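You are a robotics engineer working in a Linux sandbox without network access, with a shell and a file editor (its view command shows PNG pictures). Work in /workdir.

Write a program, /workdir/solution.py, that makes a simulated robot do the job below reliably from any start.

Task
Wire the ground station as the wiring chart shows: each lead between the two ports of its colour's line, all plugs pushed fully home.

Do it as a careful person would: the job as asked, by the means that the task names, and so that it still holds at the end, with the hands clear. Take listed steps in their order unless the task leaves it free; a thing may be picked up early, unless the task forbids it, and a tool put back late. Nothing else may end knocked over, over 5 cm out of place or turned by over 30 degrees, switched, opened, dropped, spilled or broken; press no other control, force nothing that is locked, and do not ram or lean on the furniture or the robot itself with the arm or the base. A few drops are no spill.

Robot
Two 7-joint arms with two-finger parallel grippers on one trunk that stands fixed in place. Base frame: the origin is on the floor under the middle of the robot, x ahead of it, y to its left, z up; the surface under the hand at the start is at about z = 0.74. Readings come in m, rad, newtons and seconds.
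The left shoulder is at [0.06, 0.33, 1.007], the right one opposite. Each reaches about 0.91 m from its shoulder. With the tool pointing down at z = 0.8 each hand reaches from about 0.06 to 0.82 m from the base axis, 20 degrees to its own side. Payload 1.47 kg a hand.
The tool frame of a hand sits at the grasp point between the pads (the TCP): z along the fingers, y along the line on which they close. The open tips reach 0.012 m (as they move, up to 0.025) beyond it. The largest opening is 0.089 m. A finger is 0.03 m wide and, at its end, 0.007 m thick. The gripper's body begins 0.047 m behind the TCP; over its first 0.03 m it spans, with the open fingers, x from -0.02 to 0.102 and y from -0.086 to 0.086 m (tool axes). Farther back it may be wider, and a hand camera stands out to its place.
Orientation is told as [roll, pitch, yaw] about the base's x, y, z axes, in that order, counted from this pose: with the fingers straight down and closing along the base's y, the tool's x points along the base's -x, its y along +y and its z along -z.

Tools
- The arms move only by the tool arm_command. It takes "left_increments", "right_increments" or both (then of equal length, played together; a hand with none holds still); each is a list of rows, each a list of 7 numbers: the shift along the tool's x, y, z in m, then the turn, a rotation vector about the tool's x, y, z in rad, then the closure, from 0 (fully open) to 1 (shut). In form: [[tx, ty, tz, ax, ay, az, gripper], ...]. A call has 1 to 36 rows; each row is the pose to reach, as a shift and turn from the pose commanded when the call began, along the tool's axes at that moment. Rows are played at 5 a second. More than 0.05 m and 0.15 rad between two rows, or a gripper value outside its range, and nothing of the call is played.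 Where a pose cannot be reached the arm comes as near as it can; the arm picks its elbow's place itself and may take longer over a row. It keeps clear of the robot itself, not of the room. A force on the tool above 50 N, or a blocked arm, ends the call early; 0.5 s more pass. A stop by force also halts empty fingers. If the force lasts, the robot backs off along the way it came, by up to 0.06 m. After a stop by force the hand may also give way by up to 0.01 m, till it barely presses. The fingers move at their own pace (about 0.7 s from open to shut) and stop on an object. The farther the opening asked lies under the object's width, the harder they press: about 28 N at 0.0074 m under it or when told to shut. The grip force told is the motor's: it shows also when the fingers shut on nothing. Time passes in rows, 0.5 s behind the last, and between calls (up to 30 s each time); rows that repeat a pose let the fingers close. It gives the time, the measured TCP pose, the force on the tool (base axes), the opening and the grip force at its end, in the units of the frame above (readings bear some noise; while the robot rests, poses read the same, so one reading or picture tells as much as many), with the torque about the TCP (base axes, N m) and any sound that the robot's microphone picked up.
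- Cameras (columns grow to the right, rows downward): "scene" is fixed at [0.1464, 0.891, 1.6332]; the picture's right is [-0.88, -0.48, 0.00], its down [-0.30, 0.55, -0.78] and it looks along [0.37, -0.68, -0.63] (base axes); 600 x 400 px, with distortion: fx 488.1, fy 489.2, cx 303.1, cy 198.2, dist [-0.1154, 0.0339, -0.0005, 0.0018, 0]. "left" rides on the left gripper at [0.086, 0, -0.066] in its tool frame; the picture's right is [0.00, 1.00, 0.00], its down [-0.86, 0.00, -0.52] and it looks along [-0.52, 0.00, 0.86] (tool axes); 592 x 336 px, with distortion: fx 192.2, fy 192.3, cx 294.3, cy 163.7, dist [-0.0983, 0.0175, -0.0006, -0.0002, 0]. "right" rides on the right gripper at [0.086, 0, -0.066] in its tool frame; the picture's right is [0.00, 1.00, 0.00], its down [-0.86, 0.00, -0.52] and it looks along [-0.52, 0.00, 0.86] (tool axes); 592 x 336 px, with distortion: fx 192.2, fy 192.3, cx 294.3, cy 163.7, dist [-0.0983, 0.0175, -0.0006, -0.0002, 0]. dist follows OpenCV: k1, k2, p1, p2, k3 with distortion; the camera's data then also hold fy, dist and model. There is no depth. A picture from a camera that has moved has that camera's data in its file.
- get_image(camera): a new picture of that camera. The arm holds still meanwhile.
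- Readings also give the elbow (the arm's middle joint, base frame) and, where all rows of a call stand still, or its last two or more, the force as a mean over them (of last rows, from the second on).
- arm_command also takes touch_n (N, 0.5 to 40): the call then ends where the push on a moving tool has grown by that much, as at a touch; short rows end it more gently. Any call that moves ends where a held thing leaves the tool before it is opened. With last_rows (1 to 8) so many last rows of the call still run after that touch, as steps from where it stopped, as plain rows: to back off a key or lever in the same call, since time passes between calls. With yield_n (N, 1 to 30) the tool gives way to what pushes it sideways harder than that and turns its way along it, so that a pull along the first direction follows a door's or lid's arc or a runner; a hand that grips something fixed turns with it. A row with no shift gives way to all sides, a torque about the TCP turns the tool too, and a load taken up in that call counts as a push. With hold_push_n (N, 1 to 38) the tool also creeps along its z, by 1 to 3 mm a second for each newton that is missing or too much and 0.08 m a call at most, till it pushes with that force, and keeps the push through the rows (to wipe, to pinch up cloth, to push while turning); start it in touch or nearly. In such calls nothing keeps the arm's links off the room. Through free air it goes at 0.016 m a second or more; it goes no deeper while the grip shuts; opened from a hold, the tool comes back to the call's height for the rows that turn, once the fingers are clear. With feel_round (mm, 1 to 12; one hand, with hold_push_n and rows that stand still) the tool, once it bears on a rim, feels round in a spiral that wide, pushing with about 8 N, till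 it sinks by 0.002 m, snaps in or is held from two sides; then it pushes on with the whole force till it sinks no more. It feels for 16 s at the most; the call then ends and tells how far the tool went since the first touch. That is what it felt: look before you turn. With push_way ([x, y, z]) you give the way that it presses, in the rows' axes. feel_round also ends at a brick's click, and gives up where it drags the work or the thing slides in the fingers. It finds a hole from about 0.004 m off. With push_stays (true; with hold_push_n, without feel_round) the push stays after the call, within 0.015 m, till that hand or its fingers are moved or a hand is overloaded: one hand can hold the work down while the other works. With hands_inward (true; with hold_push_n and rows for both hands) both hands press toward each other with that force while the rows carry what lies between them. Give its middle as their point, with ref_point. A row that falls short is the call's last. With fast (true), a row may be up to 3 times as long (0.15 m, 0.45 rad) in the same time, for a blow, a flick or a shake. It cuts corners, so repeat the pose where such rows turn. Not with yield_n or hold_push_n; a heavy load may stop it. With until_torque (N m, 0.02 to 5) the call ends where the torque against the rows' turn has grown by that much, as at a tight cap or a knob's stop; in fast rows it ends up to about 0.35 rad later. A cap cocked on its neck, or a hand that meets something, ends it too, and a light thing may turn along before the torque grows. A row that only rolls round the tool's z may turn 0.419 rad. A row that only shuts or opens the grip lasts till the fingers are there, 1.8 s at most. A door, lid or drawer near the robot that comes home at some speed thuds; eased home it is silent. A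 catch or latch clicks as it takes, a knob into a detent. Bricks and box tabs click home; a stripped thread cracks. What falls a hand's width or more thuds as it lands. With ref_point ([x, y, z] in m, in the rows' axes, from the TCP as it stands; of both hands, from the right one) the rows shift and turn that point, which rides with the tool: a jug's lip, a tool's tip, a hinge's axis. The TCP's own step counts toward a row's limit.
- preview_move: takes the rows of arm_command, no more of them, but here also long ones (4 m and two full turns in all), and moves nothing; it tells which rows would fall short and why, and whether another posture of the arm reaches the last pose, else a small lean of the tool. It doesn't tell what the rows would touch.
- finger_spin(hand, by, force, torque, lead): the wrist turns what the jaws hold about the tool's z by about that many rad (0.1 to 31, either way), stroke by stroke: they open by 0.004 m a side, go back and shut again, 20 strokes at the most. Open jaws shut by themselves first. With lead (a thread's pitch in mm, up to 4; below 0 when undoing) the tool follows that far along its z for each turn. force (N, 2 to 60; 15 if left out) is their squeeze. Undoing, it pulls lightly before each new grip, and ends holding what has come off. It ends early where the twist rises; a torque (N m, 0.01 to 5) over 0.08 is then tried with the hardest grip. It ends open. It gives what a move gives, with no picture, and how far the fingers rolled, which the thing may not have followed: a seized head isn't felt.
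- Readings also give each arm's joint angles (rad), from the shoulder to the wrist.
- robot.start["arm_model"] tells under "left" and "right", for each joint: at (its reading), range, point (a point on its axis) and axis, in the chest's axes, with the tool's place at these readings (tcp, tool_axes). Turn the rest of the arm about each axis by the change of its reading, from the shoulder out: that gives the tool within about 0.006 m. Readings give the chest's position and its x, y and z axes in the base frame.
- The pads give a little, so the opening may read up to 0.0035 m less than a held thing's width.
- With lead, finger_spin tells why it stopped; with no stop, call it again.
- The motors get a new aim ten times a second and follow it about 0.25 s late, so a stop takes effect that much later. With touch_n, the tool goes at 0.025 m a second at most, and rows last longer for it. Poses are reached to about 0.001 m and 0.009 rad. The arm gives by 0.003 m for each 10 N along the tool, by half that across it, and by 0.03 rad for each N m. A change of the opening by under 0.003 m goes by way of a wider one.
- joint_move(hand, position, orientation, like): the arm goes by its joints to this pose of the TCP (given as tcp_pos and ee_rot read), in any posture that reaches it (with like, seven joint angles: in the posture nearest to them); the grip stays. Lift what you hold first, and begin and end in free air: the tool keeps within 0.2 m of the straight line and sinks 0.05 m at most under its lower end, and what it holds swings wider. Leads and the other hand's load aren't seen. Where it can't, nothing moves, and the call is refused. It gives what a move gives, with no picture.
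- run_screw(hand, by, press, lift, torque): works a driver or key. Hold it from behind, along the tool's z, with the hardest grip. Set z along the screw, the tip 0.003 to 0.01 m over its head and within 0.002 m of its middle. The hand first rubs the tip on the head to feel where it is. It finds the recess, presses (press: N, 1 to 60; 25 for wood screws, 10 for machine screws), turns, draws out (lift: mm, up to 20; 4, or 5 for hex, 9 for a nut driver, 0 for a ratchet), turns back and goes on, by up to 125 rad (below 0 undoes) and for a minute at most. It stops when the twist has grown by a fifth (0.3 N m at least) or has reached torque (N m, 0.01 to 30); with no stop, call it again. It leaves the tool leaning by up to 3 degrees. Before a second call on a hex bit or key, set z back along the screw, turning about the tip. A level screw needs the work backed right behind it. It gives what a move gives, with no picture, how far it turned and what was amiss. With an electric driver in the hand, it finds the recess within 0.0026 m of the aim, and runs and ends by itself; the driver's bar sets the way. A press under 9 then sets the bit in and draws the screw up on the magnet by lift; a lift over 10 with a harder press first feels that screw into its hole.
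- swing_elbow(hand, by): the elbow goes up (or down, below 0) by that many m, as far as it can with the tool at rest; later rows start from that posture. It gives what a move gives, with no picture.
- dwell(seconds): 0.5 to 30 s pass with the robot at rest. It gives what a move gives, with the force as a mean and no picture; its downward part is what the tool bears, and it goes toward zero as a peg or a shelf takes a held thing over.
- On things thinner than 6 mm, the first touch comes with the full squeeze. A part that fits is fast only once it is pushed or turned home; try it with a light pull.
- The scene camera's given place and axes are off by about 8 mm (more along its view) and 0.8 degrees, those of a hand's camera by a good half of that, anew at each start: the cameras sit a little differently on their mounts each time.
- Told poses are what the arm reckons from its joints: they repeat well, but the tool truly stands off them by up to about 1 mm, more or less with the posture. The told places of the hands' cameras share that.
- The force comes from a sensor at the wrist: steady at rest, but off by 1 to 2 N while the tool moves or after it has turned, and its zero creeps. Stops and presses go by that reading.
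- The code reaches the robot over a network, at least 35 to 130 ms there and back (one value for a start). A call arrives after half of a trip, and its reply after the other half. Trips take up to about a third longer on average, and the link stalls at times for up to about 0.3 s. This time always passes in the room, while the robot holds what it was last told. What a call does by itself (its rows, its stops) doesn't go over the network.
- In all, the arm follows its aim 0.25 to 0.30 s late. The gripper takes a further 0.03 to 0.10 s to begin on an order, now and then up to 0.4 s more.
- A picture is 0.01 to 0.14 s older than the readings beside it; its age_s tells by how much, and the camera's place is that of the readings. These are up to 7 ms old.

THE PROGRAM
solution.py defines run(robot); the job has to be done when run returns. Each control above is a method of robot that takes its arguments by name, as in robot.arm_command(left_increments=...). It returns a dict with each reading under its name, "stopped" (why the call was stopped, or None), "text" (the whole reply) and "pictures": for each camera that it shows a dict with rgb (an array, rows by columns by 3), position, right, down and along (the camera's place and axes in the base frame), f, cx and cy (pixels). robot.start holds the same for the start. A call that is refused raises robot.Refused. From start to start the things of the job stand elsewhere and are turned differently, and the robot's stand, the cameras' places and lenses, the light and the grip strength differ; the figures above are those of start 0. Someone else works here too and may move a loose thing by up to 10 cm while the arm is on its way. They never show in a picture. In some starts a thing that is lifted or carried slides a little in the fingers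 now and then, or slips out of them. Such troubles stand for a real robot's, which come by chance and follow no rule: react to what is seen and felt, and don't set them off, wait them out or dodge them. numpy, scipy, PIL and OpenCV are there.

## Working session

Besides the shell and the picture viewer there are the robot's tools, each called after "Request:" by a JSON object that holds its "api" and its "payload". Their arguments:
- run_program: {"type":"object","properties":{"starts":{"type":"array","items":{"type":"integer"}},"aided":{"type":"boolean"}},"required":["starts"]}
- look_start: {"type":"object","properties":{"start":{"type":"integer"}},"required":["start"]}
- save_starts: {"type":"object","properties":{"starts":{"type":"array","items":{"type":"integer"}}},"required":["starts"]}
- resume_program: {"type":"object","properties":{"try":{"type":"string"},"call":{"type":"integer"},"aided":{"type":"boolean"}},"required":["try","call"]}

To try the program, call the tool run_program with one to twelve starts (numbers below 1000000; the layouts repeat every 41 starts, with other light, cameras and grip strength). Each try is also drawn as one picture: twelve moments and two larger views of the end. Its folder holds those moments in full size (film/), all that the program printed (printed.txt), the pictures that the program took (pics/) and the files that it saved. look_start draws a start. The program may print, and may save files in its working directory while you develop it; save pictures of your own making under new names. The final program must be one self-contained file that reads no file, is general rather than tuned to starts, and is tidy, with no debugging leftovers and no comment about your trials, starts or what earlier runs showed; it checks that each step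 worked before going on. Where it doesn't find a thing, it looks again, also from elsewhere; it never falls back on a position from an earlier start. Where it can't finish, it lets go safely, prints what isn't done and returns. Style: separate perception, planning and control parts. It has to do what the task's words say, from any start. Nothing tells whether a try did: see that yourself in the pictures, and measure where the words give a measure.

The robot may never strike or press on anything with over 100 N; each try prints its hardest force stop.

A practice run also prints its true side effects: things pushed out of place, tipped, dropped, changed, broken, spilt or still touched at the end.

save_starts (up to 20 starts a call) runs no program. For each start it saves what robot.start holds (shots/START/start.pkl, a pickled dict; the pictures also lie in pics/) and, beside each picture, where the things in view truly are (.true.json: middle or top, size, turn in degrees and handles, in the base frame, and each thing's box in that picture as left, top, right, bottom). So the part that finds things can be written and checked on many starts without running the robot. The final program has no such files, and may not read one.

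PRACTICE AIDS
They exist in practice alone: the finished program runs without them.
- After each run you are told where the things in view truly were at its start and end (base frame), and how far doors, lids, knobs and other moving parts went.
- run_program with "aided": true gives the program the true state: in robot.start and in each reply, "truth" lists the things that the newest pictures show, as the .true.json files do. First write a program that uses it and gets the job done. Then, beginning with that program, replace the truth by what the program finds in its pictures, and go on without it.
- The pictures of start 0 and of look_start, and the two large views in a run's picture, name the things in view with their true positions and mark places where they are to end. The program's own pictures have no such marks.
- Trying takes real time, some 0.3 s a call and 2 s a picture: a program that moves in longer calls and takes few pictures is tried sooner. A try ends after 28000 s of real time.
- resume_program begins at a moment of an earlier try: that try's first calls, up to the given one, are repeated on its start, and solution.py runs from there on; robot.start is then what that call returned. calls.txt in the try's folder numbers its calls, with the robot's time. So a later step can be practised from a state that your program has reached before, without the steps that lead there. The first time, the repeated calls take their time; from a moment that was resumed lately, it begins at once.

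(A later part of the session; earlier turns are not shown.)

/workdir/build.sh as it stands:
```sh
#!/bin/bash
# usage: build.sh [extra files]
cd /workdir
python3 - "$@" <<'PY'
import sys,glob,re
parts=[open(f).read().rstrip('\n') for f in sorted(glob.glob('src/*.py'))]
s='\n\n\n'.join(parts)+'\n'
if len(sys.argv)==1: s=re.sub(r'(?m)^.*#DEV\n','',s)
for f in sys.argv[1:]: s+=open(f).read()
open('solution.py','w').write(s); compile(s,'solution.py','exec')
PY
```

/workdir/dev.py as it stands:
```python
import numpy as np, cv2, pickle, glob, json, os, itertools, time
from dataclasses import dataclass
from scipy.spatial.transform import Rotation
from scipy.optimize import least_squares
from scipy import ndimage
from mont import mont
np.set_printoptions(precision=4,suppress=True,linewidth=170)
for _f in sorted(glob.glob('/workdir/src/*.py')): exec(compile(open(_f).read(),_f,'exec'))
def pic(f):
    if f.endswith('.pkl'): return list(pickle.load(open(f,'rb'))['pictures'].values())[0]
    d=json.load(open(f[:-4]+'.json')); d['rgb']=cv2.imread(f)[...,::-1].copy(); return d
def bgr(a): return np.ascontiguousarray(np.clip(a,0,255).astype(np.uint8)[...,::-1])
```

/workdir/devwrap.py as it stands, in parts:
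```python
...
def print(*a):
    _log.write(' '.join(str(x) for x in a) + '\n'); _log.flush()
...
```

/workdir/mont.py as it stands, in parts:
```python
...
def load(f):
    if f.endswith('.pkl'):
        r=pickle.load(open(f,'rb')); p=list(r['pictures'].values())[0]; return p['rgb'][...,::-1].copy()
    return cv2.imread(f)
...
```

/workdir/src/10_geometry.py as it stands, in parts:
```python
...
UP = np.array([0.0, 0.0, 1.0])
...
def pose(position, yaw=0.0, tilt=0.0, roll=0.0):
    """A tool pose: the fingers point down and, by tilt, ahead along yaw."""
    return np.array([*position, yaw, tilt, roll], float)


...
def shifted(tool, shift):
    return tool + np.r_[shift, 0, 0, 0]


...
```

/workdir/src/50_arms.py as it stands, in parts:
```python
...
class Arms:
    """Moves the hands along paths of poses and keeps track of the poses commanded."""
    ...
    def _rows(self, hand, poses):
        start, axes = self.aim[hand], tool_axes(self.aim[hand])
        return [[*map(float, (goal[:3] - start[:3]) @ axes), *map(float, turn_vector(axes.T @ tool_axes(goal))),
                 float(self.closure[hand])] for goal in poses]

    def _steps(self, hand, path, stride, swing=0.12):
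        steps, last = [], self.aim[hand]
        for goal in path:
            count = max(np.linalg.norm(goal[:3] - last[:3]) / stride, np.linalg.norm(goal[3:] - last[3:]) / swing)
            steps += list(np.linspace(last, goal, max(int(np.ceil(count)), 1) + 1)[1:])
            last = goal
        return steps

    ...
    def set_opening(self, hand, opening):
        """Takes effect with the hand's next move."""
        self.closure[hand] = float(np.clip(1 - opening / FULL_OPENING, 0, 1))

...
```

View /workdir/v/a.png

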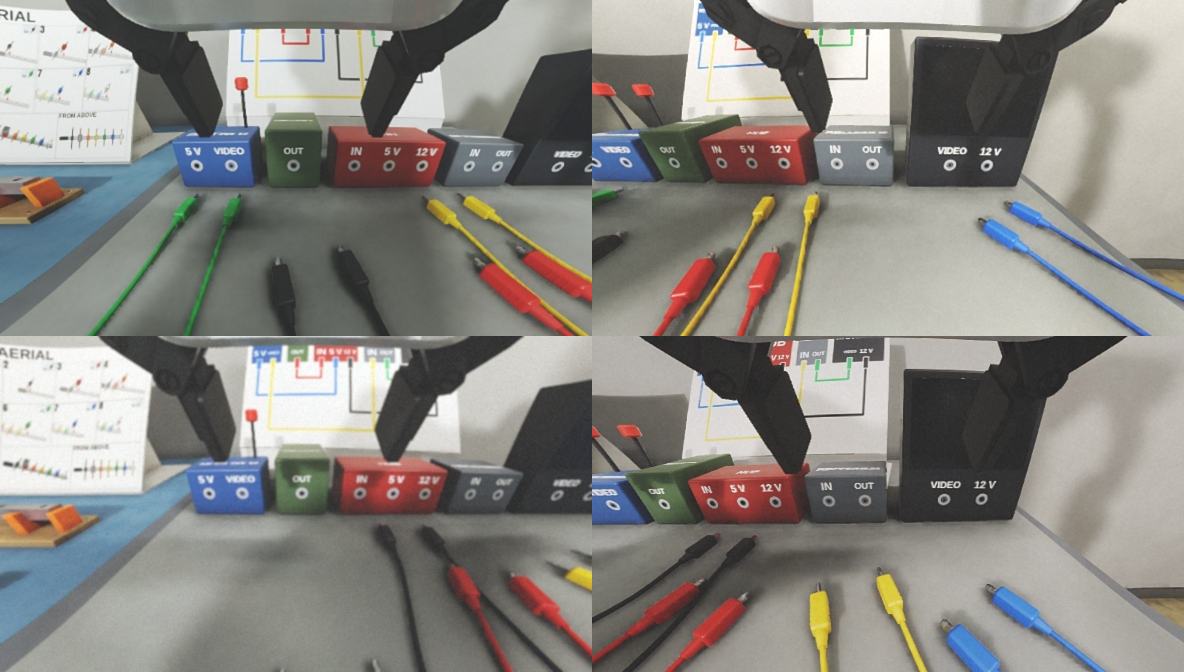

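```bash
cd /workdir && python3 - <<'E'
from scenes import *
np.set_printoptions(precision=2)
for s in (0,1,5,7,9,12,15,19):
    S=pickle.load(open(f'shots/{s}/start.pkl','rb')); print(s,np.array(S['left_tcp_pos']),np.array(S['left_joint angles']),np.array(S['right_tcp_pos']),np.array(S['right_joint angles']))
print(S['arm_model']['right']['axis'],S['arm_model']['right']['range'][1])
for d,h,N in (('010_start5','left',20),('010_start10','left',46)):
    print(d)
    for l in map(json.loads,open(f'runs/{d}/truth.jsonl')):
        if l['call']=='arm_command' and l['n']<N: print(l['n'],np.array(l[h+'_tcp_pos']),np.array(l[h+'_ee_rot']),np.array(l[h+'_joint angles']),np.array(l[h+'_elbow']))
E
grep -h "out of reach" runs/010_start5/log.txt | cut -c200-500
```

```text
0 [0.43 0.17 1.06] [ 1.18 -0.33 -0.65  2.04 -0.2   1.36 -2.55] [ 0.42 -0.2   1.06] [ 1.4  -0.56 -0.81  2.11 -0.4   1.45 -2.42]
1 [0.54 0.37 1.05] [ 1.29  0.48 -1.66  1.76  0.48  1.44  2.69] [ 0.44 -0.13  1.01] [ 0.82 -0.14 -0.31  2.08 -0.05  1.2  -2.62]
5 [0.48 0.42 1.03] [-1.47 -0.39  1.07  2.03  0.35  1.33  2.62] [ 0.39 -0.07  1.1 ] [ 0.64 -0.21  0.02  1.87  0.01  1.48 -2.47]
7 [0.43 0.17 1.06] [ 0.69 -0.27 -0.25  2.05 -0.07  1.35 -2.68] [ 0.43 -0.17  1.06] [ 1.47 -0.45 -0.87  2.05 -0.35  1.41 -2.43]
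9 [0.43 0.17 1.04] [ 0.69 -0.26 -0.25  2.1  -0.07  1.29 -2.67] [ 0.41 -0.21  1.02] [ 1.38 -0.59 -0.84  2.22 -0.44  1.36 -2.41]
12 [0.43 0.18 1.04] [ 0.69 -0.3  -0.26  2.13 -0.08  1.3  -2.69] [ 0.37 -0.13  1.08] [ 1.07 -0.41 -0.39  2.09 -0.15  1.43 -2.42]
15 [0.45 0.25 1.08] [ 1.14 -0.4  -0.76  1.99 -0.27  1.45 -2.69] [ 0.43 -0.18  1.04] [ 1.43 -0.46 -0.85  2.11 -0.35  1.36 -2.44]
19 [0.44 0.15 1.06] [ 0.7  -0.22 -0.23  2.01 -0.05  1.35 -2.66] [ 0.43 -0.17  1.01] [ 1.44 -0.42 -0.89  2.17 -0.34  1.26 -2.44]
[[0.0, 0.0, 1.0], [-0.9917, 0.1289, 0.0], [-0.0524, -0.4032, 0.9136], [-0.5315, 0.7858, 0.3163], [0.729, 0.6145, -0.3016], [-0.6446, 0.7645, -0.0004], [0.0009, 0.0003, -1.0]] [-2.02458, 2.05949]
010_start5
1 [0.4  0.19 0.98] [-0.   -0.45  0.  ] [-0.67 -1.22  0.95  2.65  1.01  1.09  2.83] [-0.12  0.13  1.14]
4 [0.43 0.2  0.86] [ 0.   -0.55 -0.01] [-0.81 -1.09  1.45  2.74  1.57  0.68  2.57] [-0.08  0.11  1.15]
7 [0.41 0.27 0.86] [-0.   -0.3  -0.45] [-1.   -0.88  1.18  2.74  1.26  0.95  1.94] [-0.01  0.12  1.21]
10 [0.43 0.25 0.85] [ 0.25 -0.5  -0.  ] [-0.89 -1.21  1.53  2.73  1.36  0.7   2.76] [-0.07  0.09  1.11]
13 [0.41 0.24 0.86] [ 0.   -0.35  0.45] [-0.98 -1.49  1.36  2.68  1.37  1.24  3.06] [-0.06  0.06  1.04]
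16 [0.42 0.24 0.86] [-0.13 -0.43  0.22] [-0.98 -1.42  1.37  2.79  1.65  1.17  2.62] [-0.06  0.06  1.06]
010_start10
1 [0.4  0.19 0.98] [ 0.01 -0.45 -0.01] [ 0.57 -0.65 -0.09  2.71 -0.41  0.72 -2.4 ] [-0.05  0.41  1.27]
4 [0.48 0.16 0.86] [ 0.   -0.55 -0.  ] [ 0.23 -0.04  0.1   2.58 -1.13  0.18 -1.74] [0.1  0.32 1.3 ]
7 [0.46 0.23 0.86] [-0.   -0.3  -0.45] [ 1.21 -0.29 -1.06  2.65 -0.46  0.38 -3.05] [0.08 0.4  1.3 ]
10 [0.48 0.21 0.85] [ 0.25 -0.5  -0.  ] [ 0.91 -0.04 -0.55  2.55 -1.1   0.49 -1.76] [0.1  0.32 1.3 ]
13 [0.46 0.2  0.86] [-0.   -0.35  0.45] [ 0.92 -0.12 -0.55  2.56 -0.67  0.53 -1.77] [0.09 0.34 1.3 ]
16 [0.48 0.21 0.85] [-0.25 -0.5  -0.  ] [ 1.46 -0.18 -1.32  2.77 -0.31 -0.1  -2.79] [0.11 0.38 1.3 ]
19 [0.47 0.28 0.92] [-0.  -0.1 -0. ] [ 1.17 -0.35 -1.    2.4  -0.41  0.87 -2.71] [0.07 0.42 1.29]
22 [0.47 0.1  0.92] [ 0.  -0.1 -0. ] [ 1.4   0.01 -0.88  2.2  -0.06  0.85 -2.58] [0.11 0.3  1.3 ]
25 [0.3  0.1  0.92] [0.  0.1 0. ] [ 1.44 -0.45 -0.68  2.51 -0.23  1.07 -2.2 ] [0.08 0.42 1.29]
28 [0.3  0.28 0.92] [0.  0.1 0. ] [ 1.03 -0.92 -0.74  2.71 -0.53  1.33 -2.43] [-0.02  0.53  1.22]
31 [0.38 0.15 1.  ] [ 0. -0.  0.] [ 1.33 -0.5  -0.69  2.3  -0.33  1.25 -2.33] [0.07 0.44 1.28]
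32 [0.5  0.2  0.86] [ 0.   -0.42 -0.14] [ 1.3  -0.1  -1.08  2.6  -0.61  0.21 -2.5 ] [0.1  0.35 1.3 ]
34 [0.48 0.07 0.86] [ 0.   -0.42 -0.14] [ 1.43  0.1  -0.85  2.44 -0.41  0.27 -2.31] [0.11 0.27 1.29]
36 [0.42 0.14 0.82] [ 0.   -0.42 -0.14] [ 1.33 -0.07 -0.96  2.69 -1.08  0.17 -1.87] [0.1  0.33 1.3 ]
38 [0.49 0.15 0.86] [ 0.   -0.42 -0.14] [ 1.55 -0.05 -1.19  2.55 -0.61  0.24 -2.37] [0.11 0.33 1.3 ]
40 [0.47 0.01 0.86] [ 0.   -0.42 -0.14] [ 1.64  0.23 -0.94  2.35 -0.16  0.3  -2.39] [0.1  0.23 1.28]
42 [0.42 0.09 0.82] [-0.   -0.42 -0.14] [ 2.09  0.06 -1.54  2.65 -0.8   0.15 -1.94] [0.1  0.29 1.3 ]
44 [0.38 0.45 1.05] [-0. -0.  0.] [ 1.11 -1.07 -0.88  2.18 -0.75  1.76 -2.73] [-0.01  0.56  1.18]
45 [0.38 0.45 1.05] [-0. -0.  0.] [ 1.11 -1.07 -0.88  2.18 -0.75  1.76 -2.73] [-0.01  0.56  1.18]
of reach, approached as far as the arm can: row 3 (row 3: the arm would meet the robot's body; short by 0.002 m and 0.052 rad)
```

```bash
cd /workdir && cat > exp4.py <<'E'

def run(robot):
    import pickle, time
    arms = Arms(robot); R = robot._r
    which = {0.43: 0, 0.54: 1, 0.48: 2}[round(robot.start['left_tcp_pos'][0], 2)]
    h = 'left'
    like = [[1.3, -0.6, -0.8, 2.3, -0.4, 1.3, -2.4], [1.2, -1.2, -1.1, 2.3, -0.9, 1.7, -2.3], [-1.3, -0.4, 1.2, 2.3, 0.4, 1.3, 2.9]][which]
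    for hand, p, l in (('right', [0.33, -0.52, 1.05], [1.3, -0.6, -0.8, 2.3, -0.4, 1.3, -2.4]), (h, [0.40, 0.35 if which == 2 else 0.22, 1.0], like)):
        arms.readings = robot.joint_move(hand=hand, position=p, orientation=[0, 0, 0], like=l); arms.aim[hand] = pose(p); print(arms.readings[hand + '_joint angles'])
    arms.set_opening(h, 0.026)
    out = {}
    def ask(path):
        try: return R.preview_move(**{h + "_increments": arms._rows(h, arms._steps(h, path, 1.0, 0.8))})['text']
        except R.Refused as e: return 'REFUSED ' + str(e)
    t = time.time()
    for x in (0.36, 0.44, 0.52, 0.61):
        for y in np.arange(-0.3, 0.46, 0.075):
            for yaw in (-1.6, -1.2, -0.8, -0.4, 0, 0.6, 1.2, 1.8):
                g = pose([x, y, 0.771], yaw, 0.42)
                out['p', x, round(y, 3), yaw] = ask([shifted(g, 0.1 * UP), g])
    for x in (0.15, 0.22, 0.3, 0.38):
        for y in np.arange(-0.3, 0.46, 0.075):
            for yaw in (1.1, 2.0):
                g = pose([x, y, 0.767], yaw * (-1 if which == 2 else 1), 0)
                out['c', x, round(y, 3), yaw] = ask([shifted(g, 0.1 * UP), g, shifted(g, [0.15, 0, 0.25])])
    print(time.time() - t)
    pickle.dump(out, open('reach.pkl', 'wb'))
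E
./build.sh exp4.py devwrap.py
```

```text
(no output)
```

Request:
{"api": "run_program", "payload": {"starts": [0,1,5], "aided": true}}

```text
start 0: the program ran to its end; ended at 49 s after 442 calls; force stops 0; side effects: none; picture: runs/011_start0/film.png
truly, at the start (base frame, m): red lead middle [0.386, -0.045, 0.744]; red plug middle [0.499, 0.007, 0.746], turned -76.0 degrees; red plug middle [0.509, -0.043, 0.746], turned -81.0 degrees; blue lead middle [0.464, -0.324, 0.742]; blue plug middle [0.551, -0.236, 0.746], turned -57.0 degrees; blue plug middle [0.579, -0.279, 0.746], turned -57.0 degrees; black lead middle [0.394, 0.113, 0.743]; black plug middle [0.506, 0.167, 0.746], turned -76.0 degrees; black plug middle [0.519, 0.116, 0.746], turned -76.0 degrees; yellow lead middle [0.467, -0.045, 0.743]; yellow plug middle [0.587, 0.001, 0.746], turned -81.0 degrees; yellow plug middle [0.592, -0.05, 0.746], turned -79.0 degrees; green lead middle [0.468, 0.249, 0.743]; green plug middle [0.592, 0.276, 0.746], turned -90.0 degrees; green plug middle [0.592, 0.224, 0.746], turned -90.0 degrees; signal booster middle [0.43, 0.454, 0.769], turned -90.0 degrees
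truly, at the end (base frame, m): red lead middle [0.386, -0.045, 0.744]; red plug middle [0.499, 0.007, 0.746], turned -76.0 degrees; red plug middle [0.509, -0.043, 0.746], turned -81.0 degrees; blue lead middle [0.464, -0.324, 0.742]; blue plug middle [0.551, -0.236, 0.746], turned -57.0 degrees; blue plug middle [0.579, -0.279, 0.746], turned -57.0 degrees; black lead middle [0.394, 0.113, 0.743]; black plug middle [0.506, 0.167, 0.746], turned -76.0 degrees; black plug middle [0.519, 0.116, 0.746], turned -76.0 degrees; yellow lead middle [0.467, -0.045, 0.743]; yellow plug middle [0.587, 0.001, 0.746], turned -81.0 degrees; yellow plug middle [0.592, -0.05, 0.746], turned -79.0 degrees; green lead middle [0.468, 0.249, 0.743]; green plug middle [0.592, 0.276, 0.746], turned -90.0 degrees; green plug middle [0.592, 0.224, 0.746], turned -90.0 degrees; signal booster middle [0.43, 0.454, 0.769], turned -90.0 degrees

start 1: the program ran to its end; ended at 63 s after 442 calls; force stops 0; side effects: none; picture: runs/011_start1/film.png
truly, at the start (base frame, m): red lead middle [0.342, 0.082, 0.743]; red plug middle [0.467, 0.077, 0.746], turned -105.0 degrees; red plug middle [0.454, 0.026, 0.746], turned -105.0 degrees; blue lead middle [0.345, -0.225, 0.743]; blue plug middle [0.434, -0.137, 0.746], turned -57.0 degrees; blue plug middle [0.462, -0.181, 0.746], turned -57.0 degrees; black lead middle [0.415, 0.102, 0.743]; black plug middle [0.536, 0.116, 0.746], turned -95.0 degrees; black plug middle [0.532, 0.064, 0.746], turned -95.0 degrees; yellow lead middle [0.356, -0.104, 0.743]; yellow plug middle [0.464, -0.04, 0.746], turned -71.0 degrees; yellow plug middle [0.481, -0.089, 0.746], turned -71.0 degrees; green lead middle [0.264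, 0.185, 0.741]; green plug middle [0.385, 0.221, 0.746], turned -86.0 degrees; green plug middle [0.389, 0.169, 0.746], turned -86.0 degrees; signal booster middle [0.38, 0.504, 0.769], turned -90.0 degrees
truly, at the end (base frame, m): red lead middle [0.342, 0.082, 0.743]; red plug middle [0.467, 0.077, 0.746], turned -105.0 degrees; red plug middle [0.454, 0.026, 0.746], turned -105.0 degrees; blue lead middle [0.345, -0.225, 0.743]; blue plug middle [0.434, -0.137, 0.746], turned -57.0 degrees; blue plug middle [0.462, -0.181, 0.746], turned -57.0 degrees; black lead middle [0.415, 0.102, 0.743]; black plug middle [0.536, 0.116, 0.746], turned -95.0 degrees; black plug middle [0.532, 0.064, 0.746], turned -95.0 degrees; yellow lead middle [0.356, -0.104, 0.743]; yellow plug middle [0.464, -0.04, 0.746], turned -71.0 degrees; yellow plug middle [0.481, -0.089, 0.746], turned -71.0 degrees; green lead middle [0.264, 0.185, 0.741]; green plug middle [0.385, 0.221, 0.746], turned -86.0 degrees; green plug middle [0.389, 0.169, 0.746], turned -86.0 degrees; signal booster middle [0.38, 0.504, 0.769], turned -90.0 degrees

start 5: the program ran to its end; ended at 23 s after 442 calls; force stops 0; side effects: none; picture: runs/011_start5/film.png
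truly, at the start (base frame, m): red lead middle [0.333, 0.145, 0.743]; red plug middle [0.447, 0.096, 0.746], turned -121.0 degrees; red plug middle [0.418, 0.053, 0.746], turned -127.0 degrees; blue lead middle [0.265, -0.012, 0.744]; blue plug middle [0.393, -0.023, 0.746], turned -102.0 degrees; blue plug middle [0.37, -0.069, 0.746], turned -109.0 degrees; black lead middle [0.295, 0.245, 0.743]; black plug middle [0.418, 0.208, 0.746], turned -111.0 degrees; black plug middle [0.392, 0.178, 0.746], turned -114.0 degrees; yellow lead middle [0.353, 0.012, 0.743]; yellow plug middle [0.479, -0.011, 0.746], turned -112.0 degrees; yellow plug middle [0.457, -0.057, 0.746], turned -110.0 degrees; green lead middle [0.342, 0.349, 0.743]; green plug middle [0.462, 0.403, 0.746], turned -74.0 degrees; green plug middle [0.462, 0.349, 0.746], turned -70.0 degrees; signal booster middle [0.33, 0.554, 0.769], turned -90.0 degrees
truly, at the end (base frame, m): red lead middle [0.333, 0.145, 0.743]; red plug middle [0.447, 0.096, 0.746], turned -121.0 degrees; red plug middle [0.418, 0.053, 0.746], turned -127.0 degrees; blue lead middle [0.265, -0.012, 0.744]; blue plug middle [0.393, -0.023, 0.746], turned -102.0 degrees; blue plug middle [0.37, -0.069, 0.746], turned -109.0 degrees; black lead middle [0.295, 0.245, 0.743]; black plug middle [0.418, 0.208, 0.746], turned -111.0 degrees; black plug middle [0.392, 0.178, 0.746], turned -114.0 degrees; yellow lead middle [0.353, 0.012, 0.743]; yellow plug middle [0.479, -0.011, 0.746], turned -112.0 degrees; yellow plug middle [0.457, -0.057, 0.746], turned -110.0 degrees; green lead middle [0.342, 0.349, 0.743]; green plug middle [0.462, 0.403, 0.746], turned -74.0 degrees; green plug middle [0.462, 0.349, 0.746], turned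 -70.0 degrees; signal booster middle [0.33, 0.554, 0.769], turned -90.0 degrees
```

```bash
cd /workdir && python3 - <<'E'
import pickle,numpy as np,re,collections
K=collections.Counter()
def code(t):
    if 'fall short' not in t and 'REFUSED' not in t: return '.'
    if 'REFUSED' in t: return 'R'
    m=re.search(r'joint ([\d, ]+) at',t)
    if 'meet' in t: return 'B'
    if m: return m.group(1).strip()[-1]
    return 'x'
D=[pickle.load(open(f'runs/011_start{s}/reach.pkl','rb')) for s in (0,1,5)]
for s in (0,1,5): print(''.join(l[:110]+'\n' for l in open(f'runs/011_start{s}/log.txt').read().split('\n')[2:5]),end='')
ys=[round(y,3) for y in np.arange(-0.3,0.46,0.075)]
print('y',[float(y) for y in ys],' x .36 .44 .52 .61')
for yaw in (-1.6,-1.2,-0.8,-0.4,0,0.6,1.2,1.8):
    print(f'{yaw:5}',' | '.join(' '.join(''.join(code(d['p',x,y,yaw]) for y in ys) for x in (0.36,0.44,0.52,0.61)) for d in D))
for yaw in (1.1,2.0):
    print(f'{yaw:5}',' | '.join(' '.join(''.join(code(d['c',x,y,yaw]) for y in ys) for x in (0.15,0.22,0.3,0.38)) for d in D))
seen=set()
for k,t in D[0].items():
    if code(t) not in seen: seen.add(code(t)); print(k,t[:420])
E
```

```text
  #2 joi t=3.6 real=3 l [0.3994,0.22,0.9996] [0.0,0.0,0.003] F[0.0,-0.1,0.1] w0.0888 e1.27 {'hand': 'left', 'p
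[1.257, -0.597, -0.773, 2.32, -0.421, 1.299, -2.44]
144.65210485458374
  #2 joi t=8.2 real=7 l [0.4002,0.22,1.0002] [0.003,0.0,0.002] F[0.1,-0.2,0.2] w0.0887 e1.21 {'hand': 'left', 
[1.649, -0.904, -0.974, 2.279, -0.712, 1.508, -2.171]
162.3486886024475
  #2 joi t=3.0 real=2 l [0.3999,0.3496,1.0002] [0.004,-0.004,-0.002] F[0.0,-0.2,0.0] w0.0889 e1.24 {'hand': 'l
[-1.134, -0.764, 0.834, 2.353, 0.546, 1.386, 2.569]
138.81765747070312
y [-0.3, -0.225, -0.15, -0.075, 0.0, 0.075, 0.15, 0.225, 0.3, 0.375, 0.45]  x .36 .44 .52 .61
 -1.6 11..7777777 17777777777 17777777777 77777777777 | 11..7777777 17777777777 17777777777 77777777777 | ........... ........... ........... x..........
 -1.2 .......7777 ......77777 .....777777 77777777777 | .......7777 ......77777 .....777777 77777777777 | ........... ........... ........... x..........
 -0.8 ........777 ........777 ........777 7.......777 | ........777 ........777 ........777 7.......777 | ........... ........... ........... 7..........
 -0.4 ..........7 ..........7 ........... x.......... | ..........7 ..........7 ........... x.......... | BBB........ 77......... 77......... 77.........
    0 ........... ........... x.......... x.......... | ........... ........... x.......... x.......... | BBBBBBBB... BBBB7...... 7777....... 7777.......
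  0.6 ........... x.......... x.......... xx......... | ........... x.......... x.......... xx......... | 777BBBBBBB. 77777B77... 77777777... 777777777..
  1.2 x.......... xx......... xx......... xxx........ | x.......... xx......... xx......... xxx........ | 77777777777 77777777777 77777777777 77777777777
  1.8 xx......... xx......... xxx........ xxxx....... | xx......... xx......... xxx........ xxxxx...... | 77777777777 77777777777 77777777777 77777777777
  1.1 BB.....BBBB x.......44. xx......... xx......... | BB.....BBBB x.......44. xx......... xx......... | BB....BBBB4 7......B74. xx......... xx.........
  2.0 B......4BB4 x.......44. xx......... xx......... | B......4BB4 x.......44. xx......... xx......... | B.....BBBB4 x......B44. xx......... xx.........
('p', 0.36, np.float64(-0.3), -1.6) left hand would fall short: row 3, 4 (row 3: joint 1 at its end (1 is at the shoulder); short by 0.102 m and 0.314 rad; another posture of the arm reaches the last pose)
('p', 0.36, np.float64(-0.3), -1.2) every row is in reach
('p', 0.36, np.float64(-0.3), 1.2) left hand would fall short: row 2, 3 (row 2: the arm is stretched; short by 0.053 m and 0.122 rad; no clear posture reaches the last pose from here; it does with the tool turned by [-0.471, -0.175, -0.157] rad about the base axes)
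('p', 0.36, np.float64(0.0), -1.6) left hand would fall short: row 3, 4 (row 3: joint 7 at its end (1 is at the shoulder); short by 0.011 m and 0.07 rad; another posture of the arm reaches the last pose)
('c', 0.15, np.float64(-0.3), 1.1) left hand would fall short: row 2, 3, 4 (row 2: the arm would meet the other arm; short by 0.094 m and 0.175 rad; another posture of the arm reaches the last pose)
('c', 0.15, np.float64(0.225), 2.0) left hand would fall short: row 4, 5 (row 4: joint 2, 4 at its end (1 is at the shoulder); short by 0.071 m and 0.0 rad; another posture of the arm reaches the last pose)
```

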